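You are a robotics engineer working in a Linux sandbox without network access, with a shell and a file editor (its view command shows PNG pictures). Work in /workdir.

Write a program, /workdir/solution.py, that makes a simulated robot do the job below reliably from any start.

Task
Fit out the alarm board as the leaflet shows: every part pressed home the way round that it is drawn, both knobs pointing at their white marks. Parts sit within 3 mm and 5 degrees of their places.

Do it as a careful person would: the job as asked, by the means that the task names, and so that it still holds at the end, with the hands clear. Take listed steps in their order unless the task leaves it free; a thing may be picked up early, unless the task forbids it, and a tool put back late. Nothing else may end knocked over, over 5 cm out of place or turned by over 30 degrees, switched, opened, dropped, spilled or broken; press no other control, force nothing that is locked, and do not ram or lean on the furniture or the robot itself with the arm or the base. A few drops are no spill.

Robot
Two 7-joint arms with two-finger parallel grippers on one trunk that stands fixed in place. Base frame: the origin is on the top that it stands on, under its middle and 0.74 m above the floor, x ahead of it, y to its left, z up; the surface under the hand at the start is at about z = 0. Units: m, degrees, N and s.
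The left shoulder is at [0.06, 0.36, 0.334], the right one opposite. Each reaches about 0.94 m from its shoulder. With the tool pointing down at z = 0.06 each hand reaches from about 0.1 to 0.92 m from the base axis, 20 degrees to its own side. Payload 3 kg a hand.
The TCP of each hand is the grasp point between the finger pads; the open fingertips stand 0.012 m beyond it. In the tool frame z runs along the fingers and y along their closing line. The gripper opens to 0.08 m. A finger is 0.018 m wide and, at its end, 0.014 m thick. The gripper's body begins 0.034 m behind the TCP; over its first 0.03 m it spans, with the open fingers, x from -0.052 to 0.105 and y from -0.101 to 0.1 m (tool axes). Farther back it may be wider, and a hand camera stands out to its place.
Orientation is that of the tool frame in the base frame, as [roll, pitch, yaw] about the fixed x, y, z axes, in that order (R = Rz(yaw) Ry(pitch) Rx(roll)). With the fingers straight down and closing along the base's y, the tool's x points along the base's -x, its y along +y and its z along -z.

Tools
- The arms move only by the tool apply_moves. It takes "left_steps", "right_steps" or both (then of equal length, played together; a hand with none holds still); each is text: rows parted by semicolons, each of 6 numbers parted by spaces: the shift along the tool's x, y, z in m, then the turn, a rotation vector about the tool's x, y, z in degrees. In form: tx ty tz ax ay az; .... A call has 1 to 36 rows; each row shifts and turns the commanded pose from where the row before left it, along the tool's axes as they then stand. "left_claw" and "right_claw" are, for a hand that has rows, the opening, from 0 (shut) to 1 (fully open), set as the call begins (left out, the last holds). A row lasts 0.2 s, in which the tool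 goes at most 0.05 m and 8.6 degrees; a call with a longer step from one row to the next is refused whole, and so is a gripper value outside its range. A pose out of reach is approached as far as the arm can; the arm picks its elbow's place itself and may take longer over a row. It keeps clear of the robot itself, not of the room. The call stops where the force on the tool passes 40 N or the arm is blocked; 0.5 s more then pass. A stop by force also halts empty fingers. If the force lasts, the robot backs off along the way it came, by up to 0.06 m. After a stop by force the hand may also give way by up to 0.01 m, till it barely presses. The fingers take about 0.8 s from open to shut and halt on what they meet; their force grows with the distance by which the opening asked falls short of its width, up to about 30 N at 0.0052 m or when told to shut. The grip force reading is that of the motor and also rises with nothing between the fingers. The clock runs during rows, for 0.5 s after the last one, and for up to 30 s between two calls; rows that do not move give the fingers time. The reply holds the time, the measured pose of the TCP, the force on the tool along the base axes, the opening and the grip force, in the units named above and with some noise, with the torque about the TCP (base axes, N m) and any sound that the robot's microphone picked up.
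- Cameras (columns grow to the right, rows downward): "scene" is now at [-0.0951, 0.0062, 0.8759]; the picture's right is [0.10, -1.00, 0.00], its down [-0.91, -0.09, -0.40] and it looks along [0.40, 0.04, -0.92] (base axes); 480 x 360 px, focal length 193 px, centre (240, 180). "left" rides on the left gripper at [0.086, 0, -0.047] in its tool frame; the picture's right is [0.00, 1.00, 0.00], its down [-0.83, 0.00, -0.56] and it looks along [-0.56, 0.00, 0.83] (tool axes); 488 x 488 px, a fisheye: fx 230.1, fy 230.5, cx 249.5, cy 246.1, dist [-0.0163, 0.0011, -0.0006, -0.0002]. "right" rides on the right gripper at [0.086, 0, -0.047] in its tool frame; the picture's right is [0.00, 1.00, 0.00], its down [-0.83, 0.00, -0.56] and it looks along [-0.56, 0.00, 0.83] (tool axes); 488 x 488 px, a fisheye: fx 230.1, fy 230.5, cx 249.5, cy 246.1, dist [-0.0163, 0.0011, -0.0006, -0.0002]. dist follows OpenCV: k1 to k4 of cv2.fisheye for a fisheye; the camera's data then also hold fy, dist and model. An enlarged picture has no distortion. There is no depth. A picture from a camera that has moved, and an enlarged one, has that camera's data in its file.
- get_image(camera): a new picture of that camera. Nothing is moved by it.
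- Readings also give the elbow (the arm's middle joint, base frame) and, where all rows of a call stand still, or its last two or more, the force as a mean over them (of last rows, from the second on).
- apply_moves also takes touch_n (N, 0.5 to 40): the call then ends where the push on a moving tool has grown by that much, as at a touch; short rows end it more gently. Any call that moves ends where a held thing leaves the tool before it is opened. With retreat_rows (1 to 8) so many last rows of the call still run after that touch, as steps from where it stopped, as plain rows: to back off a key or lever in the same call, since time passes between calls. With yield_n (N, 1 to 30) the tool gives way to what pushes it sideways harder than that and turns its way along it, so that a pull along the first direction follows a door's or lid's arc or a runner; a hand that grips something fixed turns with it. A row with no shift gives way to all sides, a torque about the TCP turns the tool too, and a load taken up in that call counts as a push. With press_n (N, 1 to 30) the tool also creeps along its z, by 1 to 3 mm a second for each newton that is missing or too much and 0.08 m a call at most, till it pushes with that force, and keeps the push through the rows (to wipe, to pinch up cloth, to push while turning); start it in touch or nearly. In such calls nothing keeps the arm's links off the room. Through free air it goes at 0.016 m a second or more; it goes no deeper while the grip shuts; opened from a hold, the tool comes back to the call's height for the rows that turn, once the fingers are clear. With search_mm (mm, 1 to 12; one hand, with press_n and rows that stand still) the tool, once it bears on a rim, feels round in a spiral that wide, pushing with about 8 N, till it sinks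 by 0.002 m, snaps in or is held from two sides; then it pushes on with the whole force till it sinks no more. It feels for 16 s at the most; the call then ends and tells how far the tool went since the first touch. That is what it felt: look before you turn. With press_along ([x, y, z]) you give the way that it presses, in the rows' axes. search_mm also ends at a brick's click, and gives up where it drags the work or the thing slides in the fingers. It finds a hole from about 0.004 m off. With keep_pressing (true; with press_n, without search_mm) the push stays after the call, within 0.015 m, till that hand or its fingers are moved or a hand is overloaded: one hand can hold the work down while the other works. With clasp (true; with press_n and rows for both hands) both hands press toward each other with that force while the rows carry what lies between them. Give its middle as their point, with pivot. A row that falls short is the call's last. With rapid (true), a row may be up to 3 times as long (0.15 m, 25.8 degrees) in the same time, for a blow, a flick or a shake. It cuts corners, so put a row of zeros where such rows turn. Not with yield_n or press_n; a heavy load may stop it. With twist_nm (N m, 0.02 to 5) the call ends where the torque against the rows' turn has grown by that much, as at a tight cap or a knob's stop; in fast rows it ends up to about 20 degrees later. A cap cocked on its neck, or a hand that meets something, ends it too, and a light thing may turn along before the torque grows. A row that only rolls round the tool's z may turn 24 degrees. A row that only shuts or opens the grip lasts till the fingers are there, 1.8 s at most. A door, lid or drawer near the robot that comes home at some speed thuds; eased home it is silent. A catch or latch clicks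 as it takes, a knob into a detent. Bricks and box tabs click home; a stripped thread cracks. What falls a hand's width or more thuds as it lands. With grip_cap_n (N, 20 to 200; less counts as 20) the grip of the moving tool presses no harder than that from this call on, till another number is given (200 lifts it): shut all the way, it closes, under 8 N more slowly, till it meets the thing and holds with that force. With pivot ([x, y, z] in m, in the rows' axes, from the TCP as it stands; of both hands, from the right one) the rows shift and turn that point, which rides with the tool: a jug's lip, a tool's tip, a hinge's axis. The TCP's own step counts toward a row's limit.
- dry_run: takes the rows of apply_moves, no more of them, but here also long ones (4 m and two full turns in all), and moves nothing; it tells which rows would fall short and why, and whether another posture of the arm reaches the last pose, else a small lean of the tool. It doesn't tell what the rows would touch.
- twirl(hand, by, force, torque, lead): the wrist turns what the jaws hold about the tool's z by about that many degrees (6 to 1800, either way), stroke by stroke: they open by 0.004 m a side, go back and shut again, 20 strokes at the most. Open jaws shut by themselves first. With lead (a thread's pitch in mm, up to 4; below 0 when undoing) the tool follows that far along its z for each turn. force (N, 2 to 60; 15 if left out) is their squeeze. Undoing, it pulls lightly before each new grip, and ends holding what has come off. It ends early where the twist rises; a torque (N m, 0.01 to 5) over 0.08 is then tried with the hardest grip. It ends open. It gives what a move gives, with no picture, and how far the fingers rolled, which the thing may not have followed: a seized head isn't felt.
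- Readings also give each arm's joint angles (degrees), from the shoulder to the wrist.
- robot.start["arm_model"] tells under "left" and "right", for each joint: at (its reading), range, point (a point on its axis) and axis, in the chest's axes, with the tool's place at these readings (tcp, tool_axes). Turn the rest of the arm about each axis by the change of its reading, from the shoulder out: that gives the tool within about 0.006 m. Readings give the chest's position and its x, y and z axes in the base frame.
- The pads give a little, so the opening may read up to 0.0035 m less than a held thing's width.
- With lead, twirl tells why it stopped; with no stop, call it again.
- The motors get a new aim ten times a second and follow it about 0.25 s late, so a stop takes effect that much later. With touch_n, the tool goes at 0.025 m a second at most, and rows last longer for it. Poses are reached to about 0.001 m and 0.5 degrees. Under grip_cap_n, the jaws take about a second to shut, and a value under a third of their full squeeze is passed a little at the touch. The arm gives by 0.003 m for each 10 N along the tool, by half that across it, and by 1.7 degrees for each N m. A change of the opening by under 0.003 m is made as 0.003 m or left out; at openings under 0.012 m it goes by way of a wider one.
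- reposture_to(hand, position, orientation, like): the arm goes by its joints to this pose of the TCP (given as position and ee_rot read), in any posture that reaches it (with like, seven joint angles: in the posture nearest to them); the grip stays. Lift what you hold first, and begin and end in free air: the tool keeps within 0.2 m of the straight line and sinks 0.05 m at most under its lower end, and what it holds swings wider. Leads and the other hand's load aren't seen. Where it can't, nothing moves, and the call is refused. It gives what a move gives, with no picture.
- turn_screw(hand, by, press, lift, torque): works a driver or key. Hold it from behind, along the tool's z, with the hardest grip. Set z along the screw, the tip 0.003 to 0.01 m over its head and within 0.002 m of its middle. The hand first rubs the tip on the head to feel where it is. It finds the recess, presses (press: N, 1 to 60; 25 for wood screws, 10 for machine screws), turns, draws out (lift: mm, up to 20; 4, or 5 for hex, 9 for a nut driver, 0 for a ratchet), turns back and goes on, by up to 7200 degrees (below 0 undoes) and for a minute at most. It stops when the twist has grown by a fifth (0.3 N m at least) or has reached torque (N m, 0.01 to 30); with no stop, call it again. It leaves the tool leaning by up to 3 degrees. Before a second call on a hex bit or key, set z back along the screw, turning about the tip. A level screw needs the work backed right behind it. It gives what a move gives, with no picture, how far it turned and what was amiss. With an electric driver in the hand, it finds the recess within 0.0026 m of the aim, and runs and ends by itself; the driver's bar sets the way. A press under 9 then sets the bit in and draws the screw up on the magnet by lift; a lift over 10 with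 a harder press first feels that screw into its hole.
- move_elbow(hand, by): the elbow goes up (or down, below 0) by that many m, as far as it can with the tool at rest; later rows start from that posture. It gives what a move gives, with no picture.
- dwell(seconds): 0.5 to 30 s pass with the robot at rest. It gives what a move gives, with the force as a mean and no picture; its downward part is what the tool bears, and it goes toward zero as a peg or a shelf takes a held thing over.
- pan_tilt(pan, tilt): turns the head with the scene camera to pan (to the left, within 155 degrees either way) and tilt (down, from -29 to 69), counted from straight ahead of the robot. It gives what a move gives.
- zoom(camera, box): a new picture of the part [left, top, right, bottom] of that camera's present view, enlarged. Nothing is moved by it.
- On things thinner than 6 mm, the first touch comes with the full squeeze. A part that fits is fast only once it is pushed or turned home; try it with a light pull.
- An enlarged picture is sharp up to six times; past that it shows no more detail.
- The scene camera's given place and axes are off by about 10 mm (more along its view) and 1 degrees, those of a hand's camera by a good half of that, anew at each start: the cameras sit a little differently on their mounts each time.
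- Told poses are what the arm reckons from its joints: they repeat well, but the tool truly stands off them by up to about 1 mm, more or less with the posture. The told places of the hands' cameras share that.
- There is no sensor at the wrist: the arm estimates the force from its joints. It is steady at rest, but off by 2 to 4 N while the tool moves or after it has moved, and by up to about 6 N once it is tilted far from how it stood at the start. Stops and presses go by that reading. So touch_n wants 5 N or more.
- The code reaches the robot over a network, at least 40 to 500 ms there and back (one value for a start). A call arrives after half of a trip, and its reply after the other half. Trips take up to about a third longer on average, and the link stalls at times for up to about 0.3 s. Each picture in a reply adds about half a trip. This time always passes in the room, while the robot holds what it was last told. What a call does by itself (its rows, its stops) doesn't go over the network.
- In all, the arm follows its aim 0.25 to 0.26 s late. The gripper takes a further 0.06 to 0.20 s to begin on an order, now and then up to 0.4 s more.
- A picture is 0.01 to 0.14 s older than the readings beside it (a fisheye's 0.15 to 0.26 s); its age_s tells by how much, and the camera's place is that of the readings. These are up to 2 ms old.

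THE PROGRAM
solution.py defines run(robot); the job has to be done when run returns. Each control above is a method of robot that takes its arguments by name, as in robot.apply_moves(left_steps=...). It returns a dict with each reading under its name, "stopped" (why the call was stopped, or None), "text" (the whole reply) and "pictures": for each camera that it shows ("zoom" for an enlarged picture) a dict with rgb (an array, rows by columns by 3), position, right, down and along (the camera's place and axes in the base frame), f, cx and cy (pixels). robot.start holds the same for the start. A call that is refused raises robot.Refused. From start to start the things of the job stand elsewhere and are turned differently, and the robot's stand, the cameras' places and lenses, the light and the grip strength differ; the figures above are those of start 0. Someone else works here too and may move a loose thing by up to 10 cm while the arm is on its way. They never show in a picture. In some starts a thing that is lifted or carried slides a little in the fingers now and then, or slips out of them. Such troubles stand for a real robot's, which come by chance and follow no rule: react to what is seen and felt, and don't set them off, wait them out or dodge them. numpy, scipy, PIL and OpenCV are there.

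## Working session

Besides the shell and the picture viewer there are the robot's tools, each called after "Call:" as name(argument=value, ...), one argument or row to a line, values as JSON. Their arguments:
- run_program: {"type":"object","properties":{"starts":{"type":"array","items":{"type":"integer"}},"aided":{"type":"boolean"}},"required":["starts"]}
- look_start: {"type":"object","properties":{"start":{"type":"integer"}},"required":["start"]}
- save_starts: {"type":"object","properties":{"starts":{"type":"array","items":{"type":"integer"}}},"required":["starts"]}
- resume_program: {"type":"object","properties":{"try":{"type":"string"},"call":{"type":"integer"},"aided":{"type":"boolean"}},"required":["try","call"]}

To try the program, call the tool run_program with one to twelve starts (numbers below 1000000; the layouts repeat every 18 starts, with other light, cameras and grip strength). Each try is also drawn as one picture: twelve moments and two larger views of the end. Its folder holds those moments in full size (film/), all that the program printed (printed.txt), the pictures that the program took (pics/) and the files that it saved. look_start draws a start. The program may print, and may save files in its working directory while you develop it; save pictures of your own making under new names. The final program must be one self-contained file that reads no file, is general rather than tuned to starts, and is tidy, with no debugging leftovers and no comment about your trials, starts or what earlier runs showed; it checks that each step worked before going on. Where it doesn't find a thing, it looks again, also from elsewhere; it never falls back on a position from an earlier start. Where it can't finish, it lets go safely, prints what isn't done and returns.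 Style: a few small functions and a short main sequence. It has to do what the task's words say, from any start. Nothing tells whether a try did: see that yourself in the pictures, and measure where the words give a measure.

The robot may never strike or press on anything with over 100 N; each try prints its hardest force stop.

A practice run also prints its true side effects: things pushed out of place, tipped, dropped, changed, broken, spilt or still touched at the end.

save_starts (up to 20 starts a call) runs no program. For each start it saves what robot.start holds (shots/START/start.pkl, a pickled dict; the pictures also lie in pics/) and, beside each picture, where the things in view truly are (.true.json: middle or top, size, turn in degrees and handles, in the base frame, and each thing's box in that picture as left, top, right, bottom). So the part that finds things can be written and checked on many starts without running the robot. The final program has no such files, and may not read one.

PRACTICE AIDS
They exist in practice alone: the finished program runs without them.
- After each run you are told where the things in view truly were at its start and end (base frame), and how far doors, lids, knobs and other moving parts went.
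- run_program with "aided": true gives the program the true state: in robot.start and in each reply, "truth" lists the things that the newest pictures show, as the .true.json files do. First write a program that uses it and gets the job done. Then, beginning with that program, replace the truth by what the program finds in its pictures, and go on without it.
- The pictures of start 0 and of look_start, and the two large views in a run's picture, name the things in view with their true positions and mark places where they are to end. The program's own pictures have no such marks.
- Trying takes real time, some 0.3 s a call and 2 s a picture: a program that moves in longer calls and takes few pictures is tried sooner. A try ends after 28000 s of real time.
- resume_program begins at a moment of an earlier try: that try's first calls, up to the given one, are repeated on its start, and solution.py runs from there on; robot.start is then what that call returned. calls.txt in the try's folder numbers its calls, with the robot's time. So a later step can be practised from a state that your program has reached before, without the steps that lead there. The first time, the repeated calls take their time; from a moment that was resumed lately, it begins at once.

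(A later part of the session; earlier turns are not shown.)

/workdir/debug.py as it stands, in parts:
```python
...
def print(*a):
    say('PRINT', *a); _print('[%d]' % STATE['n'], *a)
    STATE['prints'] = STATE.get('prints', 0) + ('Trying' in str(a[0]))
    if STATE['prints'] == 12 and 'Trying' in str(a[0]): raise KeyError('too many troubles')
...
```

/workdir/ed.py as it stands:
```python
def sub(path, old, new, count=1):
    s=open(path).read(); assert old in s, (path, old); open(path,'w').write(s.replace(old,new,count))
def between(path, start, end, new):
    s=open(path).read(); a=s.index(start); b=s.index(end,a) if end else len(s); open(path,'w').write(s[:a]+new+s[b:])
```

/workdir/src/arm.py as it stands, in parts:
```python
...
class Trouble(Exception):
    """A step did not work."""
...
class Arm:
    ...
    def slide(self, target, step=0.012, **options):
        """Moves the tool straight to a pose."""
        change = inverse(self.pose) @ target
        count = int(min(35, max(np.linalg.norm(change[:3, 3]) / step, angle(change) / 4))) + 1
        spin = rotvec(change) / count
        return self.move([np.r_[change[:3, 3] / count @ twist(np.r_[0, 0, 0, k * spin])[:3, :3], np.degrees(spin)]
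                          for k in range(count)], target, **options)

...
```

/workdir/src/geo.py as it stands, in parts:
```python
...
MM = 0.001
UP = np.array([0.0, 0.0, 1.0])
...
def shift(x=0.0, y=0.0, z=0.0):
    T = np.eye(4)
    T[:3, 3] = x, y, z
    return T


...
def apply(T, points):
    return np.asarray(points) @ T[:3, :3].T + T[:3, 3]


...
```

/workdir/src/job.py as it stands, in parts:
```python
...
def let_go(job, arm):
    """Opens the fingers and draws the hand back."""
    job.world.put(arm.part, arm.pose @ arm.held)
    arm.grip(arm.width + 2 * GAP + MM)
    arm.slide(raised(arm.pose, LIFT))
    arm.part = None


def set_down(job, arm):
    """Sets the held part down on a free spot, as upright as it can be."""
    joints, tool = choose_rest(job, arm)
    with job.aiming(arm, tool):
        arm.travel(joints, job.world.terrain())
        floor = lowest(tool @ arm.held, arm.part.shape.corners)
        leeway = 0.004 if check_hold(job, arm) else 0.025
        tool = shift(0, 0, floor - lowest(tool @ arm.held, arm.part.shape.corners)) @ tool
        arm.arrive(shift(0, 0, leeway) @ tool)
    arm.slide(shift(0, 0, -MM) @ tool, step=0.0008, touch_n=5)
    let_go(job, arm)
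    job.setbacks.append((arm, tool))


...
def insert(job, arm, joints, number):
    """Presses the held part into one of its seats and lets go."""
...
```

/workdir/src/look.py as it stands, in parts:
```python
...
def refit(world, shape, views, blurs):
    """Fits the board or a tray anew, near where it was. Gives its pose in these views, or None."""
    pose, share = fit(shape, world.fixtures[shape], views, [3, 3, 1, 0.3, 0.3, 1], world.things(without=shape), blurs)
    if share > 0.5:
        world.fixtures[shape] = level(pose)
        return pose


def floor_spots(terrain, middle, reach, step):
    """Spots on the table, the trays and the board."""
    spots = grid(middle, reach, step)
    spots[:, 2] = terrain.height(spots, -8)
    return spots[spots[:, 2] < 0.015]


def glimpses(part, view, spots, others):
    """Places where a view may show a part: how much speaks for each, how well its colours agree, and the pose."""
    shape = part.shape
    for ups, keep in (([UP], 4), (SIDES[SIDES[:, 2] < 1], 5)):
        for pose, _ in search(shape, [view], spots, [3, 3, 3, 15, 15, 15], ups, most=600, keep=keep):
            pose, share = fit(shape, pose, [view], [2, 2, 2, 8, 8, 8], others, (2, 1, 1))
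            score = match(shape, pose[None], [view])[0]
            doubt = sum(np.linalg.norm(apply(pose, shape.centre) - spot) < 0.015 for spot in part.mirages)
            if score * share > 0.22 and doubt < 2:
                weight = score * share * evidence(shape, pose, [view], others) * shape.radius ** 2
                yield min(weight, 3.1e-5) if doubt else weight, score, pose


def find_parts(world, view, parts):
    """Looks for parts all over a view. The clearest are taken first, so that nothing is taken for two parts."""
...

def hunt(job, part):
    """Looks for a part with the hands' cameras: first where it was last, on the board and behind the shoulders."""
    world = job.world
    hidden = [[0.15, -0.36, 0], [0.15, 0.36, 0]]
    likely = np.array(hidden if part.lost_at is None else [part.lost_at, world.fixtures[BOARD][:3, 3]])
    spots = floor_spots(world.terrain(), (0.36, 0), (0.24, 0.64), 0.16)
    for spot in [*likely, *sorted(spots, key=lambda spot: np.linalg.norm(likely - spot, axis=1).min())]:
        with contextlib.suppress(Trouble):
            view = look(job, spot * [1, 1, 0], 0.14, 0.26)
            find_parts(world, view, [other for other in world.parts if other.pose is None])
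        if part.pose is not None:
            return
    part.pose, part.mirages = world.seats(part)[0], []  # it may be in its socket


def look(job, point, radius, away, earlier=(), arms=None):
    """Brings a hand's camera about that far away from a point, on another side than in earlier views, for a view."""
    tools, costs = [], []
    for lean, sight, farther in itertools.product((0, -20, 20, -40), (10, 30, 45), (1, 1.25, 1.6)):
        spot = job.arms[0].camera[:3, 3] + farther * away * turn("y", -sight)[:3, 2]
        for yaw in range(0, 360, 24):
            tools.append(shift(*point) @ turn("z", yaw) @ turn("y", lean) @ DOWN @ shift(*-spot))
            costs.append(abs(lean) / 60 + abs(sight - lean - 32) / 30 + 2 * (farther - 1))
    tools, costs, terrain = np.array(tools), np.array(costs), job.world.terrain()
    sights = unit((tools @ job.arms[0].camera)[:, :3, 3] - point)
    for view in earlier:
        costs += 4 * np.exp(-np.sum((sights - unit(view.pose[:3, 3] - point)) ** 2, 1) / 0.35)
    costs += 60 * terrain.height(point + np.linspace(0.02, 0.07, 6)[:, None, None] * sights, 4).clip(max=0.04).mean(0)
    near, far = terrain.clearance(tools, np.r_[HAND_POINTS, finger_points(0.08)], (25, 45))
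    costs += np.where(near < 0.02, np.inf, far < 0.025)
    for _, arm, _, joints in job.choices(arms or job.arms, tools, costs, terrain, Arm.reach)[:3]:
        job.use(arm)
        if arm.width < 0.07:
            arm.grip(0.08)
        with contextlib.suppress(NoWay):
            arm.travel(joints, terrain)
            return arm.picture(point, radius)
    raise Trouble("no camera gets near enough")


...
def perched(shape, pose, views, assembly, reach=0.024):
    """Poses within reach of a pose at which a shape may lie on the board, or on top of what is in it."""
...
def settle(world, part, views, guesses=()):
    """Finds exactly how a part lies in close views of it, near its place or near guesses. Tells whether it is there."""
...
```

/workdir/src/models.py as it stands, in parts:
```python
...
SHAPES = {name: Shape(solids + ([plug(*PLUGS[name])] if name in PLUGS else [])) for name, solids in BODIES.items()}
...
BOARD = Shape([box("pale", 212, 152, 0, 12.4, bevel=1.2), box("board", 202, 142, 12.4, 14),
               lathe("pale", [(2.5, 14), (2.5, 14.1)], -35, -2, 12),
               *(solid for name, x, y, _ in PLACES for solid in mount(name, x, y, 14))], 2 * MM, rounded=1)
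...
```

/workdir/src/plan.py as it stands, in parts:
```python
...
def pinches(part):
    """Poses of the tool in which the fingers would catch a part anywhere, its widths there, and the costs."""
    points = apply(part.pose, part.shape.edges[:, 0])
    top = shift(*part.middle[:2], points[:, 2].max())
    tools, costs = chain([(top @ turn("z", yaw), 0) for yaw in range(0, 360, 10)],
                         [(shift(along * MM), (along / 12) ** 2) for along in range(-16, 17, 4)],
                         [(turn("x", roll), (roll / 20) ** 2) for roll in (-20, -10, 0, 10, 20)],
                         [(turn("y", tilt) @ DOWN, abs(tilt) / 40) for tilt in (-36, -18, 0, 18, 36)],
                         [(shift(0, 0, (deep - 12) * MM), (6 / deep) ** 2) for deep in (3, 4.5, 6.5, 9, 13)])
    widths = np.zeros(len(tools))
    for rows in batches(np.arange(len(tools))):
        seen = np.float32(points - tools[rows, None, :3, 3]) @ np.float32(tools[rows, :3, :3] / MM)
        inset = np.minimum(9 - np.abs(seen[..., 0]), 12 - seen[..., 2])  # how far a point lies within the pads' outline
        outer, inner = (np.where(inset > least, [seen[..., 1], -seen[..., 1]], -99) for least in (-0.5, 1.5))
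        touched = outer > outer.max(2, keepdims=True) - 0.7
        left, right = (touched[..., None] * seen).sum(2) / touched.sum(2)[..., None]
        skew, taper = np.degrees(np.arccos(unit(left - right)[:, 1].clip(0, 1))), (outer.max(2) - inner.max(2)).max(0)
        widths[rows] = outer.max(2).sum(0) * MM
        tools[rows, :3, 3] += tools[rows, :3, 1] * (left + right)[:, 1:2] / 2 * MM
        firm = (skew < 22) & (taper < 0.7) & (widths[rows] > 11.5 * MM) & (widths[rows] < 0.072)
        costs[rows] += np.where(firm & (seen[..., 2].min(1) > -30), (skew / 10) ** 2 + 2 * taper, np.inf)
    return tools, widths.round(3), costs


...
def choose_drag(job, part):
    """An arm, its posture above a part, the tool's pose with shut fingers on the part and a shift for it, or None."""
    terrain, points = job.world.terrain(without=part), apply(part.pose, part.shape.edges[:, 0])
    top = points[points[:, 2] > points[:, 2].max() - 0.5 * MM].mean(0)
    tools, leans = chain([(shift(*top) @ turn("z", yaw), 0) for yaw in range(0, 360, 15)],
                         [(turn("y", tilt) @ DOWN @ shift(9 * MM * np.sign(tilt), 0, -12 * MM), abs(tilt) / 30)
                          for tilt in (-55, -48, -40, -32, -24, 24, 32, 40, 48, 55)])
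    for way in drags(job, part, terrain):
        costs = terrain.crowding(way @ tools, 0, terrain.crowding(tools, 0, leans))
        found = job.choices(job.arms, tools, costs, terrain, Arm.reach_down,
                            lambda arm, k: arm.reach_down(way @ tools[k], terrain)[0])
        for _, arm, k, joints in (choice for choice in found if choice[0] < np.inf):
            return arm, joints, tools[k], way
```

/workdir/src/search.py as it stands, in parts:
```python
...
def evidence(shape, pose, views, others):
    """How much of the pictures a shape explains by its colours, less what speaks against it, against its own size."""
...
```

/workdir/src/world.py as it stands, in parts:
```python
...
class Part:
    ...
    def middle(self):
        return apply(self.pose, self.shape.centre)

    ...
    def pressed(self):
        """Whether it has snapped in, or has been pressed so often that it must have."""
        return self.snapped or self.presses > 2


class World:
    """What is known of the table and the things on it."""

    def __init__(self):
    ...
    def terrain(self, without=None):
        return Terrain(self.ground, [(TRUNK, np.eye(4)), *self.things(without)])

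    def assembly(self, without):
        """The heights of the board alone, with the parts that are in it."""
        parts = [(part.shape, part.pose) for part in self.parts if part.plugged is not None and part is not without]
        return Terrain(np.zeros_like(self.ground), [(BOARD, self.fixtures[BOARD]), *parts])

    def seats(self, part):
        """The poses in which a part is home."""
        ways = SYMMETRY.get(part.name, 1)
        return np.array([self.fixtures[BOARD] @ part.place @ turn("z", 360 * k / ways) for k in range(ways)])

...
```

```bash
cd /workdir && cat src/geo.py src/models.py src/view.py; cat debug.py exp8.py; cat t37.py
```

```text
"""Fits out the alarm board as its leaflet shows.

Every thing of the job is modelled as a few coloured solids, found in the pictures by its colours and measured by its
edges. The board serves to calibrate the cameras. Then the parts are taken in the leaflet's order: each is looked at
closely, gripped, stood upright first if it has fallen over, lined up over its socket by the hand's camera, pressed till
it snaps in, and looked at again. Arms move by routes that are checked against a height map of the table.

Poses are 4 x 4 frames. Lengths are in metres and angles in degrees, unless noted.
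"""
import contextlib
import itertools

import cv2
import numpy as np
from scipy import ndimage
from scipy.optimize import least_squares
from scipy.spatial import ConvexHull
from scipy.spatial.transform import Rotation

MM = 0.001
UP = np.array([0.0, 0.0, 1.0])


# ---------------------------------------------------------------- frames

def shift(x=0.0, y=0.0, z=0.0):
    T = np.eye(4)
    T[:3, 3] = x, y, z
    return T


def frame(rotation, position=(0, 0, 0)):
    T = shift(*position)
    T[:3, :3] = rotation
    return T


def twist(v):
    """The frame that is shifted by v[:3] and turned by the rotation vector v[3:6]."""
    return frame(cv2.Rodrigues(np.array(v[3:6], float))[0], v[:3])


def turn(axis, degrees):
    return twist(np.r_[0, 0, 0, np.radians(degrees) * np.eye(3)["xyz".index(axis)]])


def inverse(T):
    return frame(T[:3, :3].T, -T[:3, :3].T @ T[:3, 3])


def apply(T, points):
    return np.asarray(points) @ T[:3, :3].T + T[:3, 3]


def rotvec(T):
    return Rotation.from_matrix(T[:3, :3]).as_rotvec()


def angle(T):
    return np.degrees(np.linalg.norm(rotvec(T)))


def distance(A, B):
    return np.linalg.norm(A[:3, 3] - B[:3, 3])


def unit(v):
    return v / np.maximum(np.linalg.norm(v, axis=-1, keepdims=True), 1e-12)


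def chain(*choices):
    """Every product of one (frame, cost) pair from each list: the frames, and the sums of their costs."""
    frames, costs = np.eye(4)[None], np.zeros(1)
    for pairs in choices:
        more, extra = map(np.array, zip(*pairs))
        frames, costs = (frames[:, None] @ more).reshape(-1, 4, 4), (costs[:, None] + extra).ravel()
    return frames, costs


def batches(rows):
    """The rows in portions that take little memory to work on."""
    return np.array_split(rows, len(rows) // 300 + 1)


def lowest(pose, points):
    """The height of the lowest of the points of a thing in that pose."""
    return apply(pose, points)[:, 2].min()


def slant(tools):
    """How far tools lean from pointing straight down, in degrees."""
    return np.degrees(np.arccos(np.clip(-tools[..., 2, 2], -1, 1)))


def level(T):
    """The frame put flat on the table."""
    return shift(*T[:2, 3]) @ turn("z", np.degrees(np.arctan2(T[1, 0], T[0, 0])))


def metric(spread):
    """Three lengths in mm and three angles in degrees, as metres and radians."""
    return np.array(spread) * np.repeat([MM, np.pi / 180], 3)


DOWN = turn("y", 180)
from shape import *
# ---------------------------------------------------------------- the things of the job, in mm

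def plug(length, width):
    return hull(box("black", length - 1.6, width - 1.6, 0, 0), box("black", length, width, 0.8, 7))


def plate(colour, length, width, low=7.0, high=8.6):
    return hull(box(colour, length - 1.6, width, low, high), box(colour, length, width - 1.6, low, high))


def key_top(colour):
    return [hull(box(colour, 16, 16, 0, 11), box(colour, 14, 14, 12, 12)), box(colour, 6, 6, -0.05, 0)]


PLUGS = {"memory chip": (33, 11), "controller": (38, 13), "relay": (16, 11), "siren": (12, 12), "display": (44, 14),
         "smoke sensor": (24, 12), "motion sensor": (20, 9), "terminal block": (9, 16)}
BODIES = {
    "memory chip": [box("black", 37, 14, 7, 12, bevel=0.3), lathe("pale", [(2.7, 12), (2.7, 12.05)], -14, sides=12)],
    "controller": [plate("blue", 44.8, 18.8), *(box("black", 38, 2, 8.6, 16.2, 2, y) for y in (-8.3, 8.3)),
                   box("pale", 9.2, 9, 8.6, 13.15, -17.8, bevel=0.5), box("pale", 3.4, 5.9, 8.6, 10.7, 11, bevel=0.3),
                   lathe("black", [(5.35, 8.6), (5.35, 9.3)], sides=4)],
    "relay": [box("blue", 22, 17, 7, 24, bevel=0.4)],
    "siren": [lathe("black", [(11.5, 7), (11.5, 22), (10.5, 23)])],
    "display": [plate("board", 80, 36), box("black", 70.8, 24.9, 8.6, 16.6, bevel=0.3),
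                box("lime", 64, 15.1, 16.6, 16.7), box("pale", 40, 2.5, 8.6, 9.4, -18, 15.55)],
    "smoke sensor": [plate("blue", 33, 22), lathe("rust", [(10, 8.6), (10, 13.6)], -5),
                     lathe("pale", [(9.45, 13.6), (9.45, 17.5), (7.4, 23.6)], -5),
                     box("blue", 7, 7, 8.6, 13.6, 11.4, 3, 0.3)],
    "motion sensor": [plate("board", 33, 25), box("beige", 23, 23, 8.6, 13.6, -4, bevel=0.3),
                      lathe("beige", [(10.5, 13.6), (10.5, 18.6), (9.7, 22), (7.4, 25), (4, 27), (0.2, 27.7)], -4,
                            sides=20),
                      *(box("orange", 6, 6, 8.6, 13.6, 12, y, 0.3) for y in (-5, 5))],
    "terminal block": [box("green", 16, 22, 7, 24, bevel=0.5),
                       *(box("black", 0.1, 4.4, 12.1, 17.6, 8, y) for y in (-7, 0, 7)),
                       *(lathe("pale", [(2.5, 24), (2.5, 24.1)], 0, y, 10) for y in (-7, 0, 7))],
    "knob": [lathe("black", [(10, 0), (10, 14.8), (9.1, 16)]), box("pale", 2.1, 8.6, 16, 16.1, 0, 4.6),
             box("pale", 2, 0.4, 3, 14, 0, 10)],
    "red key": key_top("red"), "yellow key": key_top("yellow"), "green key": key_top("green")}
SHAPES = {name: Shape(solids + ([plug(*PLUGS[name])] if name in PLUGS else [])) for name, solids in BODIES.items()}

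# The places on the board in the leaflet's order: the part, and x, y, z of its foot. All parts face as the board does.
PLACES = [("memory chip", -12, -2, 15), ("controller", -68, -2, 15), ("relay", 33, -2, 15), ("siren", 74, -2, 15),
          ("display", -52, 44, 15), ("smoke sensor", 74, 46, 15), ("motion sensor", 24, 46, 15),
          ("terminal block", 86, -46, 15), ("knob", -78, -46, 21.5), ("knob", -40, -46, 21.5),
          ("red key", -6, -46, 19.5), ("yellow key", 24, -46, 19.5), ("green key", 54, -46, 19.5)]


def mount(name, x, y, low):
    """What a board or tray has for taking a part."""
    if name in PLUGS:
        return walls("black", PLUGS[name][0] + 5.4, PLUGS[name][1] + 5.4, low, low + 8, x, y)
    if name == "knob":
        return [box("pale", 12.4, 12.4, low, 21.5, x, y, 0.3), lathe("pale", [(3, 21.5), (3, 30.3)], x, y, 12),
                box("pale", 2, 6, low, low + 0.1, x, y + 14.5)]
    return [box(name.split()[0], 20.3, 20.3, low, low + 0.1, x, y), box("black", 13.1, 13.1, low, 19, x, y, 0.3),
            box("pale", 5.8, 5.8, 19, 24.3, x, y, 0.2)]


def tray(colour, holders):
    return Shape([box(colour, 220, 280, 0, 5), *walls(colour, 220, 280, 5, 11.6, thick=3.8, chamfer=0),
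                  *(solid for name, x, y in holders for solid in mount(name, x, y, 5))], 2 * MM)


def leaning(colour, width, height, x, y, thick=1.0):
    """A patch of the leaflet, which leans back from its lower edge."""
    return colour, apply(turn("x", 63), box(colour, width, height, -thick / 2, thick / 2, x, y)[1])


BOARD = Shape([box("pale", 212, 152, 0, 12.4, bevel=1.2), box("board", 202, 142, 12.4, 14),
               lathe("pale", [(2.5, 14), (2.5, 14.1)], -35, -2, 12),
               *(solid for name, x, y, _ in PLACES for solid in mount(name, x, y, 14))], 2 * MM, rounded=1)
TRAYS = [tray("beige", [("controller", 52, 0), ("display", 30, 70), ("memory chip", -30, 0), ("relay", -62, 70)]),
         tray("grey", [("smoke sensor", 25, 70), ("motion sensor", -55, 70), ("terminal block", 25, 0),
                       ("siren", -55, 0)])]
LEAFLET = Shape([*(leaning("pale", 420, 12, 0, y) for y in range(6, 300, 12)), leaning("board", 78, 48, -151, 216, 2),
                 leaning("board", 100, 62, -23, 50, 2), leaning("board", 94, 68, 128, 49, 2)], 20 * MM)
# The room that the robot keeps around its two columns and its mast.
TRUNK = Shape([*(lathe("pale", [(98, 0), (98, 400)], 60, y, 36) for y in (-360, 360)),
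               box("black", 180, 84, 0, 105, -25), box("black", 200, 56, 0, 900, -85)], 50 * MM)
FINGER = Shape([box("black", 18, 9.5, -5.3, 10.5, 0, 4.25),
                hull(box("pale", 18, 4, 11, 11, 0, 11), box("pale", 19, 6, -6, -6, 0, 12)),
                hull(box("pale", 19, 6, -6, -6, 0, 12), box("pale", 22, 19, -34, -20, 0, 17.5))])

# How many ways round a part looks and fits the same.
SYMMETRY = {"relay": 2, "siren": 4, "red key": 4, "yellow key": 4, "green key": 4}

# Where parts can be gripped: the closing directions (0 is across y), the width, x and z of the middle of the gripped
# faces, half of their height, and how far the fingers may stand along them from the middle.
ALONG, ACROSS, ROUND = (90, 270), (0, 180), range(0, 360, 15)
KEY_GRIPS = [(ALONG + ACROSS, 16, 0, 6, 5, 5)]
GRIPS = {
    "memory chip": [(ACROSS, 14, 0, 9.5, 2.5, 10), (ALONG, 37, 0, 9.5, 2, 0)],
    "controller": [(ACROSS, 18.8, 0, 11.5, 4.5, 10), (ALONG, 44.8, 0, 7.8, 0.5, 0)],
    "relay": [(ACROSS, 17, 0, 16, 8, 4), (ALONG, 22, 0, 16, 8, 4)],
    "siren": [(ROUND, 23, 0, 15, 7, 3)],
    "display": [(ACROSS, 36, 0, 7.8, 0.8, 24), (ACROSS, 24.9, 0, 13, 3.6, 20), (ALONG, 70.8, 0, 13, 2, 0)],
    "smoke sensor": [(ACROSS, 22, 0, 7.8, 0.8, 6), (ALONG, 33, 0, 7.8, 0.8, 0), (ROUND, 20, -5, 13, 1.5, 0)],
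    "motion sensor": [(ACROSS, 25, 0, 7.8, 0.8, 6), (ALONG, 33, 0, 7.8, 0.8, 0), (ROUND, 21, -4, 17.5, 1.5, 0)],
    "terminal block": [(ACROSS, 22, 0, 16, 8, 4), (ALONG, 16, 0, 16, 8, 4)],
    "knob": [(ROUND, 20, 0, 8, 7, 3)], "red key": KEY_GRIPS, "yellow key": KEY_GRIPS, "green key": KEY_GRIPS}
from shape import *
# ---------------------------------------------------------------- pictures

TABLE_TINT = np.float32([0.86, 0.98, 1.04])


def soft(x):
    return 0.5 + 0.5 * np.tanh(x)


def broad(mask, radius):
    """What of a mask lies in or next to a disc of that radius which fits into it."""
    def depth(area):
        return cv2.distanceTransform(area.astype(np.uint8), cv2.DIST_L2, 5)
    return mask & (depth(depth(mask) < radius) < 1.45 * radius)


def chroma(image):
    """For each pixel: how vivid it is, its hue, and how warm its tint is against the table's."""
    red, green, blue = np.moveaxis(image, 2, 0) / (image.max(2) + 10)
    warm, lush = red - blue, 1.155 * (green - (red + blue) / 2)
    return (soft((np.hypot(warm / 0.33, lush / 0.2) - 1) / 0.25), np.degrees(np.arctan2(lush, warm)),
            np.log((red / TABLE_TINT[0] + 0.02) / (blue / TABLE_TINT[2] + 0.02)))


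def shade(light, scale):
    """For each pixel: its share of the light around it."""
    window = np.ones((int(0.045 * scale) | 1,) * 2, np.uint8)
    return light / (cv2.morphologyEx(cv2.GaussianBlur(light, (0, 0), 1.5 * MM * scale), cv2.MORPH_CLOSE, window) + 1)


def likenesses(image, scale):
    """How much each pixel resembles each of the COLOURS in turn, from 0 to 1."""
    (vivid, hue, warmth), light = chroma(image), shade(image.max(2), scale)
    pale = (1 - vivid) * soft((light / 0.58 - 1) / 0.2)
    cloth = broad(cv2.blur(vivid * (np.abs(hue) < 35), (3, 3)) > 0.4, 0.017 * scale)
    yield np.maximum(1 - vivid - pale, soft((1 - light / 0.3) / 0.2))
    yield pale
    for low, high in TINTS.values():
        yield pale * soft((warmth - low) / 0.02) * soft((high - warmth) / 0.02)
    for mean, spread in HUES.values():
        yield vivid * ~cloth * np.exp(-0.5 * (((hue - mean + 180) % 360 - 180) / spread) ** 2)
    yield cloth


def camera_pose(picture):
    axes = Rotation.from_matrix(np.array([picture[name] for name in ("right", "down", "along")]).T)
    return frame(axes.as_matrix(), picture["position"])


class View:
    """A picture without distortion, with the place of its camera and how much each pixel resembles each colour."""

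    def __init__(self, picture, depth, tool=np.eye(4), fingers=()):
        self.told = self.pose = camera_pose(picture)
        self.f, self.middle = picture["f"], np.array([picture["cx"], picture["cy"]]) - 0.5
        self.raw = cv2.GaussianBlur(picture["rgb"].astype(np.float32), (0, 0), 0.8)
        self.size = np.array(self.raw.shape[1::-1])
        self.scale, self.tool, self.fingers = self.f / depth, tool, list(fingers)

    def correct(self, correction):
        """Puts the camera where it truly sits on its mount."""
        self.pose = self.tool @ correction @ inverse(self.tool) @ self.told
        return self

    def colour_at(self, points):
        """The usual colour of those of the points that show."""
        pixels = self.pixels(points)
        colours = self.sample(pixels[None, self.shows(pixels)], self.raw)[0] + 1
        return np.median(colours / colours.mean(1, keepdims=True), 0)

    def balance(self, table_colour):
        """Takes out the colour cast, given how the table looks to this camera, and rates the colours."""
        self.image = self.raw * (TABLE_TINT * table_colour.mean() / table_colour).astype(np.float32)
        layers = likenesses(self.image, self.scale)
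        self.maps = np.array([cv2.convertScaleAbs(np.float32(layer), alpha=255) for layer in layers])
        self.levels = {}
        return self

    def discount(self, shape, pose, left=0.0, wholly=True):
        """Fades the colours that a known thing accounts for: all that lie on it, or just its own strong ones."""
        for (_, points), colour in zip(shape.solids, shape.colours):
            seen = apply(inverse(self.pose) @ pose, points)
            if seen[:, 2].min() > 5 * MM and (wholly or COLOURS[colour] not in ("pale", *TINTS)):
                corners = cv2.convexHull(self.project(seen).clip(-1e4, 1e4).round().astype(np.int32))
                mask = cv2.fillConvexPoly(np.zeros(self.size[::-1], np.uint8), corners, 1)
                where = np.nonzero(cv2.polylines(mask, [corners], True, 1, 3))
                rows = (slice(None) if wholly else colour, *where)
                self.maps[rows] = np.minimum(self.maps[rows], int(255 * left))
        self.levels = {}

    def project(self, points):
        return points[..., :2] / np.maximum(points[..., 2:], MM) * self.f + self.middle

    def pixels(self, points):
        return self.project(apply(inverse(self.pose), points))

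    def rays(self, pixels):
        return np.c_[(pixels - self.middle) / self.f, np.ones(len(pixels))]

    def shows(self, pixels, margin=0):
        return ((pixels > margin) & (pixels < self.size - 1 - margin)).all(-1)

    def sample(self, pixels, image):
        return cv2.remap(image, pixels.astype(np.float32), None, cv2.INTER_LINEAR, borderMode=cv2.BORDER_REPLICATE)

    def resembles(self, pixels, colours, blur=0.0):
        """How much pixels resemble colours, in the picture blurred by about that many metres."""
        level = 2 ** int(np.log2(max(1, blur * self.scale)))
        if level > 1 and level not in self.levels:
            small = (cv2.resize(layer, None, fx=1 / level, fy=1 / level, interpolation=cv2.INTER_AREA)
                     for layer in self.maps)
            self.levels[level] = np.array([cv2.GaussianBlur(layer, (0, 0), 0.8) for layer in small])
        maps = self.levels.get(level, self.maps)
        column, row = np.moveaxis(((pixels + 0.5) / level).clip(0, np.array(maps.shape[:0:-1]) - 1).astype(int), -1, 0)
        return maps[colours, row, column] / np.float32(255)
# ---- development only
import re, pickle, time, traceback
np.set_printoptions(precision=1, suppress=True, linewidth=200)
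LOG = []; TRUTH = {}; STATE = {'robot': None, 'n': 0, 'job': None}; LINES = []
def say(*a):
    r = STATE.get('last') or {}
    LINES.append(re.sub(r'np\.[a-z0-9]+\(([^)]*)\)', r'\1', '[%d] ' % STATE['n'] + ' '.join(str(x) for x in a)).replace('array(', '').replace('\'', '').replace('  ', ' ')); open('trace.txt', 'w').write('\n'.join(LINES) + '\n')
_print = print
def print(*a):
    say('PRINT', *a); _print('[%d]' % STATE['n'], *a)
    STATE['prints'] = STATE.get('prints', 0) + ('Trying' in str(a[0]))
    if STATE['prints'] == 12 and 'Trying' in str(a[0]): raise KeyError('too many troubles')
def fmt(T): return '%s%s' % (T[:3, 3] * 1e3, np.degrees(rotvec(T)))
class Spy:
    def __init__(s, robot): s.r = robot; s.start = robot.start; s.Refused = robot.Refused
    def __getattr__(s, name):
        def call(**k):
            STATE['n'] += 1
            try: r = getattr(s.r, name)(**k)
            except s.Refused as e: say('  REFUSED', name, str(e)[:200], k.get('position')); raise
            if 'clock' in r: STATE['last'] = r
            if r.get('stopped') or r.get('heard') or 'press_n' in k or 'touch_n' in k or 'short' in r['text'][:300]:
                h = 'left' if 'left_steps' in k or k.get('hand') == 'left' else 'right'
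                say('  ', name, {a: b for a, b in k.items() if a in ('press_n', 'touch_n', 'search_mm')}, 'z %.1f' % (r[h + '_position'][2] * 1e3), 'F', r[h + '_contact_force'], r.get('heard') or '', str(r.get('stopped') or '')[:130])
            t = r.get('truth'); t = t.get('things', []) if isinstance(t, dict) else t or []
            for x in t: TRUTH[x['name']] = x
            if name == 'zoom': STATE['pic'] = dict(r['pictures']['zoom'], truth=t, call=STATE['n'])
            return r
        return call
def snapshot(job):
    return dict(fixtures=[job.world.fixtures.get(s) for s in (LEAFLET, BOARD, *TRAYS)], parts=[(p.pose, p.plugged) for p in job.world.parts],
                arms=[(a.correction, a.table_colour, a.joints, a.pose, a.width, a.part and job.world.parts.index(a.part), a.held) for a in job.arms],
                active=job.active and job.arms.index(job.active))
def wrap(name, after=None):
    f = globals()[name]
    def g(*a, **k):
        t = time.process_time(); n0 = len(LOG)
        if STATE['job'] and name in ('settle', 'check_hold', 'choose_grasp', 'choose_pinch', 'choose_seat', 'choose_rest', 'is_home', 'find_parts'):
            LOG.append(dict(kind=name, call=STATE['n'], part=next((STATE['job'].world.parts.index(x) for x in a if isinstance(x, Part)), None), state=snapshot(STATE['job'])))
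        try: r = f(*a, **k)
        except Trouble as e: say(name, 'TROUBLE', e); raise
        if after: say(name, after(r, *a), '%.0fs' % (time.process_time() - t))
        return r
    globals()[name] = g
_pic = Arm.picture
def _picture(s, point, radius):
    before = s.pose.copy(); v = _pic(s, point, radius); p = STATE['pic']
    LOG.append(dict(kind='picture', side=s.side, png=cv2.imencode('.png', p['rgb'])[1], pic={k: x for k, x in p.items() if k != 'rgb'}, depth=v.f / v.scale, tool=v.tool, width=s.width, correction=s.correction, colour=s.table_colour, point=point, radius=radius, before=before, call=STATE['n']))
    return v
Arm.picture = _picture
_hp = Head.picture
def _head(s, points, zoom):
    v = _hp(s, points, zoom)
    LOG.append(dict(kind='scene', jpg=cv2.imencode('.jpg', v.raw.astype(np.uint8)[..., ::-1], [cv2.IMWRITE_JPEG_QUALITY, 97, cv2.IMWRITE_JPEG_SAMPLING_FACTOR, cv2.IMWRITE_JPEG_SAMPLING_FACTOR_444])[1], f=v.f, middle=v.middle, pose=v.pose, colour=s.table_colour, zoom=zoom, call=STATE['n']))
    return v
Head.picture = _head
_fit = fit; SHARES = []
def fit(*a, **k):
    r = _fit(*a, **k); SHARES.append(int(r[1] * 100)); return r
def shares(n=12):
    out = SHARES[-n:]; SHARES.clear(); return out
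_arrive = Arm.arrive
def _arr(s, target, **k):
    try: _arrive(s, target, **k)
    finally:
        e = inverse(target) @ s.pose
        if np.linalg.norm(e[:3, 3]) > 0.0005 or angle(e) > 0.5: say('   arrive off', fmt(e), np.degrees(s.joints).round())
Arm.arrive = _arr
wrap('sight_board', lambda r, v, g: (shares(), r is not None and fmt(inverse(g) @ r)))
wrap('calibrate_hand', lambda r, job, arm: (arm.side, fmt(arm.correction), fmt(job.world.fixtures[BOARD])))
wrap('overview', lambda r, job: (shares(), [fmt(job.world.fixtures[s]) for s in (LEAFLET, BOARD, *TRAYS)], 'walls', np.argmax(job.world.ground[:, 1100] > 1) - 300, np.argmin(job.world.ground[500] > 1) - 1100))
wrap('find_parts', lambda r, w, v, parts: (shares(0)[:0], ' '.join('%s%s' % (p.name[:3], 'None' if p.pose is None else (p.middle * 1e3).round().astype(int)) for p in parts)))
wrap('refit', lambda r, w, s, v, b: ('board' if s is BOARD else 'tray', shares(), r is not None and fmt(r)))
wrap('settle', lambda r, w, p, v: (p.name, r, shares(), p.middle * 1e3, 'up', p.pose[2, :3].round(2).tolist(), 'yaw %.1f' % np.degrees(np.arctan2(p.pose[1, 0], p.pose[0, 0]))))
wrap('choose_drag', lambda r, job, p: r and (r[0].side, np.degrees(r[1]).round(), r[2][:3, 3] * 1e3, 'slant %.0f' % slant(r[2]), r[3][:3, 3] * 1e3))
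wrap('choose_grasp', lambda r, job, p: r and (r[0].side, 'q', np.degrees(r[1]).round(), 'tip', (r[2] @ [0, 0, .012, 1])[:3] * 1e3, 'in-part %.0f' % slant(r[2]), 'world %.0f' % slant(p.pose @ r[2]), 'w %.1f' % (r[3] * 1e3)))
wrap('choose_pinch', lambda r, job, p: r and (r[0].side, 'q', np.degrees(r[1]).round(), 'tip', (r[2] @ [0, 0, .012, 1])[:3] * 1e3, 'y', r[2][:3, 1].round(2).tolist(), 'world %.0f' % slant(p.pose @ r[2]), 'w %.1f' % (r[3] * 1e3)))
wrap('take_hold', lambda r, job, p, *a: (shares(), 'width %.1f' % (r.width * 1e3)))
wrap('check_hold', lambda r, job, arm, *a: (r, shares(), fmt(arm.held @ inverse(LOG[-2]['state']['arms'][job.arms.index(arm)][6])), 'w %.1f' % (arm.width * 1e3)))
wrap('choose_seat', lambda r, job, arm: r and (np.degrees(r[0]).round(), r[1]))
_lu = line_up
def line_up(*a):
    STATE['home'] = _lu(*a); return STATE['home']
_press = Arm.press
def _pr(s, f, **k):
    r = _press(s, f, **k)
    if STATE.get('home') is not None: say('   pressed', s.part.snapped, s.part.name, 'tool-home', fmt(inverse(STATE['home']) @ s.pose), 'F', np.array(STATE['last'][s.side + '_contact_force']) @ s.pose[:3, :3], 'w %.1f' % (s.width * 1e3))
    return r
Arm.press = _pr
wrap('choose_rest', lambda r, job, arm: (np.degrees(r[0]).round(), r[1][:3, 3] * 1e3, 'slant %.0f' % slant(r[1]), 'up %.0f' % slant(r[1] @ arm.held @ DOWN)))
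wrap('is_home', lambda r, w, p, v: (p.name, r, shares(), np.array(w.misfit(p)) * [1e3, 1e3, 1, 1]))
_advance = advance
def advance(job, part):
    STATE['home'] = None; say('=====', part.name); return _advance(job, part)
_init = Job.__init__
def _job(s, robot): STATE['job'] = s; _init(s, robot)
Job.__init__ = _job
_run = run
def run(robot):
    t = time.time()
    try: _run(Spy(robot))
    except Exception: say(traceback.format_exc()); _print(traceback.format_exc()[-500:])
    finally:
        job = STATE['job']
            b = TRUTH['alarm board']; B = shift(*b['centre'][:2]) @ turn('z', b['yaw'])
            say('truth', [(n[:8], (apply(inverse(B), x['centre']) * 1e3).round().astype(int).tolist(), (x.get('yaw', 0) - b['yaw'] + 180) % 360 - 180) for n, x in TRUTH.items() if 'key' in n or 'siren' in n or 'relay' in n])
        pickle.dump(dict(log=LOG, truth=TRUTH, start={k: v for k, v in robot.start.items() if k != 'truth'}, ground=cv2.imencode('.png', (job.world.ground * 1000).astype(np.uint16))[1]), open('log.pkl', 'wb'))
# ---- experiment: let each part fall on the board once, and prefer the pinch afterwards
RNG = []; DROPPED = {}
_insert = insert
def insert(job, arm, joints, number):
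    part, w = arm.part, job.world
    if not RNG: RNG.append(np.random.default_rng(int(abs(job.robot.start['left_position'][0]) * 1e6) + int(abs(w.fixtures[BOARD][0, 3]) * 1e5)))
    rng = RNG[0]
    if id(part) not in DROPPED and rng.random() < 0.62:
        ter = w.terrain(); home = w.seats(part)[number] @ inverse(arm.held)
        for _ in range(30):
            xy = apply(w.fixtures[BOARD], [rng.uniform(-.085, .085), rng.uniform(-.04, .04), 0])
            turned = turn('z', rng.uniform(-40, 40)); tool = shift(*xy[:2], 0.05 + rng.uniform(0, .015)) @ turned @ frame(w.seats(part)[number][:3, :3]) @ inverse(arm.held)
            c, q = arm.reach(tool, ter)
            if c < 2.5 and ter.crowding(tool[None], arm.width, np.zeros(1))[0] < np.inf:
                arm.travel(q, ter); arm.grip(arm.width + 0.012); DROPPED[id(part)] = rng.random() < 0.6
                say('DROPPED', part.name, apply(inverse(w.fixtures[BOARD]), xy) * 1e3); STATE['prints'] = 0
                check_hold_lost = arm.pose[:3, 3].copy(); part.lost_at, arm.part = check_hold_lost, None
                raise Trouble('let fall on purpose')
    DROPPED.setdefault(id(part), False)
    return _insert(job, arm, joints, number)
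_cg = choose_grasp
def choose_grasp(job, part):
    if DROPPED.get(id(part)) and part.plugged is None:
        DROPPED[id(part)] = False; say('FORCED no grasp'); return None
    return _cg(job, part)
from rp import *
import time
for name,call,key,n in (('028_start203',514,'display',2),('028_start203',518,'display',2),('028_start206',1004,'terminal',2),('028_start206',1028,'terminal',2),('028_start207',125,'memory',2),('028_start207',129,'memory',2),('028_start205',1333,'green key',2),('028_start205',1147,'green key',2),('028_start201',1261,'knob',2)):
    R=Run(name); j,_=R.job('settle' if key=='knob' else 'find_parts',call-2); w=j.world
    p=[q for q in w.parts if key in q.name and q.plugged is None][0]; V=R.views(call,n)
    c=[x for e in R.entries('picture',call-10,call+400) for x in e['pic']['truth'] if key in x['name']][0]['centre']
    t=time.time(); B=w.fixtures[BOARD]; w.things()
    if key=='knob': f=settle(w,p,V)
    else:
        p.pose=None; G=perched(p.shape,B,V,w.assembly(p),0.12); t1=time.time()-t
        f=settle(w,p,V,[w.seats(p)[0]]+G)
    print(name,call,key,f,'true',np.array(c)*1e3,'got',p.pose is not None and p.middle*1e3,'guess errs',[int(np.linalg.norm(apply(g,p.shape.centre)-c)*1e3) for g in G],'%.0fs %.0fs'%(t1,time.time()-t),'sees',[bool(v.shows(v.pixels(np.array(c)))) for v in V],flush=True)
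```

```bash
cd /workdir && cat ed.py && python3 - <<'E'
from ed import *
import inspect
print(inspect.signature(sub), inspect.signature(between))
E
cat bench.py | head -60; ls runs | tail -30; du -sh runs
```

```text
def sub(path, old, new, count=1):
    s=open(path).read(); assert old in s, (path, old); open(path,'w').write(s.replace(old,new,count))
def between(path, start, end, new):
    s=open(path).read(); a=s.index(start); b=s.index(end,a) if end else len(s); open(path,'w').write(s[:a]+new+s[b:])
(path, old, new, count=1) (path, start, end, new)
"""python3 bench.py settle|hold [run prefixes]"""
import sys, os, time
from rp import *
import job as J
np.set_printoptions(precision=1, suppress=True, linewidth=200)
NAMES = {'memory chip': 'memory', 'controller': 'controller', 'relay': 'relay', 'siren': 'siren', 'display': 'display', 'smoke sensor': 'smoke', 'motion sensor': 'motion', 'terminal block': 'terminal', 'knob': 'knob', 'red key': 'red key', 'yellow key': 'yellow key', 'green key': 'green key'}
def truth(r, call, part, near, n=2):
    c = [t for e in r.entries('picture', 0, call)[-n:] for t in e['pic']['truth'] if NAMES[part.name] in t['name']]
    return min(c, key=lambda t: np.linalg.norm(t['centre'] - near)) if c else None
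def errors(part, pose, t):
    pts = apply(pose, part.shape.corners); mid = apply(pose, part.shape.centre)
    tilt = slant(pose @ DOWN); sym = 360 / SYMMETRY.get(part.name, 1)
    yaw = (np.degrees(np.arctan2(pose[1, 0], pose[0, 0])) - t['yaw'] + sym / 2) % sym - sym / 2 if t['tilt'] < 30 else 0
    return np.linalg.norm(mid - t['centre']) * 1e3, abs(tilt - t['tilt']), abs(yaw)
def cases(kind, names):
    for name in names:
        r = Run(name)
        for k, e in enumerate(r.log):
            if e['kind'] == kind: yield r, name, k, e
def load(r, k):
    full = r.log; r.log = full[k:k + 1]
    try: return r.job(full[k]['kind'], 0)
    finally: r.log = full
def settle_case(r, k):
    e = r.log[k]; j, part = load(r, k); return j, part, r.views(e['call'], 2)
def hold_case(r, k):
    j, _ = load(r, k); arm = j.active; pe = r.log[k + 1]; v = r.view(pe)
    def pic(point, radius): arm.pose = pe['tool']; return v
    arm.picture = pic; return j, arm, pe, v
if __name__ == '__main__':
    names = sys.argv[2:] or sorted(os.path.basename(os.path.dirname(p)) for p in glob.glob('runs/*/log.pkl') if os.path.basename(os.path.dirname(p)) >= '014')
    rows = []; t0 = time.time()
    if sys.argv[1] == 'settle':
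        for r, name, k, e in cases('settle', names):
            j, part, views = settle_case(r, k); was = part.middle; t = truth(r, e['call'], part, was); ok = settle(j.world, part, views)
            if t is None:
                if ok: print(name, k, e['call'], part.name, 'FOUND but no truth')
                continue
            off = np.linalg.norm(was - t['centre']) * 1e3; err = errors(part, part.pose, t); rows.append(err if ok else (np.nan,) * 3)
            if not ok and off < 25 or ok and (err[0] > 3 or err[1] > 6 or err[2] > 6 and part.name != 'siren'): print(name, k, e['call'], part.name, ok, 'off %.0f' % off, np.array(err), 'true tilt', t['tilt'], flush=True)
    else:
        for r, name, k, e in cases('check_hold', names):
            j, arm, pe, v = hold_case(r, k); part = arm.part; before = arm.held
            try: ok = check_hold(j, arm)
            except Trouble: print(name, k, pe['call'], 'slipped'); continue
            t = truth(r, pe['call'], part, arm.pose[:3, 3], 1)
            if t is None: continue
            err = errors(part, arm.pose @ arm.held, t); e0 = errors(part, arm.pose @ before, t); rows.append(err)
            if not ok or max(err[0], e0[0]) > 2.5 or max(err[1], e0[1]) > 5 or max(err[2], e0[2]) > 5: print(name, k, pe['call'], part.name, ok, 'before', np.array(e0), 'after', np.array(err), 'true tilt', t['tilt'], flush=True)
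    rows = np.array(rows); print(len(rows), 'failed', np.isnan(rows[:, 0]).sum(), 'median', np.nanmedian(rows, 0), '90%', np.nanpercentile(rows, 90, axis=0), '%.0fs' % (time.time() - t0))
026_start33
026_start34
026_start35
026_start36
026_start37
026_start38
026_start39
026_start40
026_start41
026_start42
027_start100
027_start101
027_start102
027_start103
027_start104
027_start105
027_start106
027_start107
027_start108
027_start109
027_start110
027_start111
028_start200
028_start201
028_start202
028_start203
028_start204
028_start205
028_start206
028_start207
4.1G	runs
```

```bash
cd /workdir && rm -rf old/src6 && cp -r src old/src6 && python3 - <<'E'
from ed import *
between('src/look.py', 'def hunt(job, part):', 'def look(job', '''def comb(job, part):
    """Looks for a part all over the board: in its socket, between other things and on top of them."""
    world, views = job.world, []
    for _ in range(2):
        views.append(look(job, apply(world.fixtures[BOARD], 0.02 * UP), 0.125, 0.2, views))
    if refit(world, BOARD, views, (4, 2, 1, 0.5)) is not None:
        guesses = perched(part.shape, world.fixtures[BOARD], views, world.assembly(without=part), 0.12)
        settle(world, part, views, [world.seats(part)[0]] + [pose for pose in guesses if not part.doubt(pose)])


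def hunt(job, part):
    """Looks for a part with the hands' cameras: first on the board, where it was last, and behind the shoulders."""
    world = job.world
    likely = np.array([[0.15, -0.36, 0], [0.15, 0.36, 0]] if part.lost_at is None else [part.lost_at])
    spots = floor_spots(world.terrain(), (0.36, 0), (0.24, 0.64), 0.16)
    if part.lost_at is not None:
        comb(job, part)
    for spot in [*likely, *sorted(spots, key=lambda spot: np.linalg.norm(likely - spot, axis=1).min())]:
        if part.pose is None:
            with contextlib.suppress(Trouble):
                view = look(job, spot * [1, 1, 0], 0.14, 0.26)
                find_parts(world, view, [other for other in world.parts if other.pose is None])
    if part.pose is None:
        part.lost_at, part.mirages = world.fixtures[BOARD][:3, 3], []
        raise Trouble(f"the {part.name} is nowhere to be seen")


''')
sub('src/look.py', '''            doubt = sum(np.linalg.norm(apply(pose, shape.centre) - spot) < 0.015 for spot in part.mirages)
            if score * share > 0.22 and doubt < 2:
                weight = score * share * evidence(shape, pose, [view], others) * shape.radius ** 2
                yield min(weight, 3.1e-5) if doubt else weight, score, pose
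''', '''            if score * share > 0.22 and part.doubt(pose) < 2:
                weight = score * share * evidence(shape, pose, [view], others) * shape.radius ** 2
                yield min(weight, 3.1e-5) if part.doubt(pose) else weight, score, pose
''')
sub('src/world.py', '''        return self.snapped or self.presses > 2
''', '''        return self.snapped or self.presses > 2

    def doubt(self, pose):
        """How often it has seemed to be near a pose, and was not."""
        return sum(np.linalg.norm(apply(pose, self.shape.centre) - spot) < 0.015 for spot in self.mirages)
''')
sub('src/look.py', "if arm.width < 0.07:", "if arm.width < 0.0785:")
sub('src/job.py', '''    arm.slide(shift(0, 0, -MM) @ tool, step=0.0008, touch_n=5)
    let_go(job, arm)
''', '''    if arm.slide(shift(0, 0, -MM) @ tool, step=0.0008, touch_n=5)["stopped"]:
        arm.slide(shift(0, 0, MM) @ arm.pose)
    let_go(job, arm)
''')
sub('src/plan.py', "points = apply(part.pose, part.shape.edges[:, 0])\n    top = shift(*part.middle[:2]", "points = apply(part.pose, part.shape.edges[:, 0])\n    top = shift(*part.middle[:2]")
sub('src/plan.py', "for along in range(-16, 17, 4)]", "for along in range(-16, 17, 2)]")
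sub('src/plan.py', "(-55, -48, -40, -32, -24, 24, 32, 40, 48, 55)", "(-55, -48, -40, -32, -24, -12, 0, 12, 24, 32, 40, 48, 55)")
E
grep -n "fingers.*gripper_width\|gripper_width" runs/028_start203/calls.txt | head -3; cat drops.py; cat tmp/hard.txt; python3 - <<'E'
import sys; sys.path.insert(0,'src')
from models import *
for n,s in SHAPES.items(): print(n,len(s.edges))
E
```

```text
"""parts dropped on the board: python3 - make N | python3 - test k n < drops.py"""
from psim import *
def skin(shape, rng):
    out=[shape.corners, shape.edges[::2,0]]
    for _,pts in shape.solids:
        h=ConvexHull(pts)
        for s in h.simplices:
            a,b,c=pts[s]; n=int(np.linalg.norm(np.cross(b-a,c-a))/2/(2*MM)**2)
            if n: w=rng.dirichlet([1,1,1],n); out.append(w@pts[s])
    return np.concatenate(out)
def setup(run,i):
    j=make(run,np.random.default_rng(1)); w=j.world
    for p in w.parts[:i]: w.put(p,w.seats(p)[0])
    return j,w.parts[i]
def drop(j,p,rng):
    ter=j.world.terrain(without=p); P=skin(p.shape,rng)-p.shape.centre
    xy=apply(j.world.fixtures[BOARD],[rng.uniform(-.1,.1),rng.uniform(-.07,.07),0])*[1,1,0]
    R=(Rotation.random(random_state=rng.integers(1e9)) if rng.random()<.5 else Rotation.from_euler('z',rng.uniform(0,7))*Rotation.from_rotvec(rng.normal(0,.3,3))).as_matrix()
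    def z(xy,R): q=P@R.T+xy; g=ter.height(q)-q[:,2]; return g.max(),q[g.argmax()]-xy
    h,c=z(xy,R)
    for k in range(rng.choice([300,1500])):
        d=Rotation.from_rotvec(rng.normal(0,.04,3)*[1,1,.5]*rng.random()).as_matrix()
        x2=xy+((c-d@c)+rng.normal(0,.0005,3)*rng.random())*[1,1,0]; h2,c2=z(x2,d@R)
        if h2<h-1e-5: xy,R,h,c=x2,d@R,h2,c2
    return frame(R,xy+[0,0,h]-R@p.shape.centre)
if sys.argv[1]=='make':
    rng=np.random.default_rng(5); out=[]
    for n in range(int(sys.argv[2])):
        run=list(S)[n%len(S)]; i=n%13; j,p=setup(run,i); out.append((run,i,drop(j,p,rng)))
    pickle.dump(out,open('tmp/drops.pkl','wb'))
elif sys.argv[1]=='test':
    D=pickle.load(open('tmp/drops.pkl','rb'))
    ns=range(int(sys.argv[2]),len(D),int(sys.argv[3])) if len(sys.argv)==4 else map(int,sys.argv[2:])
    for n in ns:
        run,i,T=D[n]; j,p=setup(run,i); j.world.put(p,T); t=time.time()
        g=choose_pinch(j,p); r=('P' if g else '')+('D' if choose_drag(j,p) else '') or 'NONE'
        print(n,r,p.name,apply(inverse(j.world.fixtures[BOARD]),p.middle)*1e3,T[2,:3].round(2).tolist(),g and 'w %.0f slant %.0f'%(g[3]*1e3,slant(T@g[2])),'%.0fs'%(time.time()-t),flush=True)
5
8
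11
20
24
25
27
32
39
45
51
59
66
77
84
90
96
97
101
105
109
110
115
116
130
136
137
138
141
148
149
156
157
162
167
168
178
180
193
194
196
206
217
219
220
223
227
228
232
235
242
244
252
257
memory chip 936
controller 1574
relay 774
siren 876
display 2676
smoke sensor 1526
motion sensor 2100
terminal block 980
knob 764
red key 348
yellow key 348
green key 348
```

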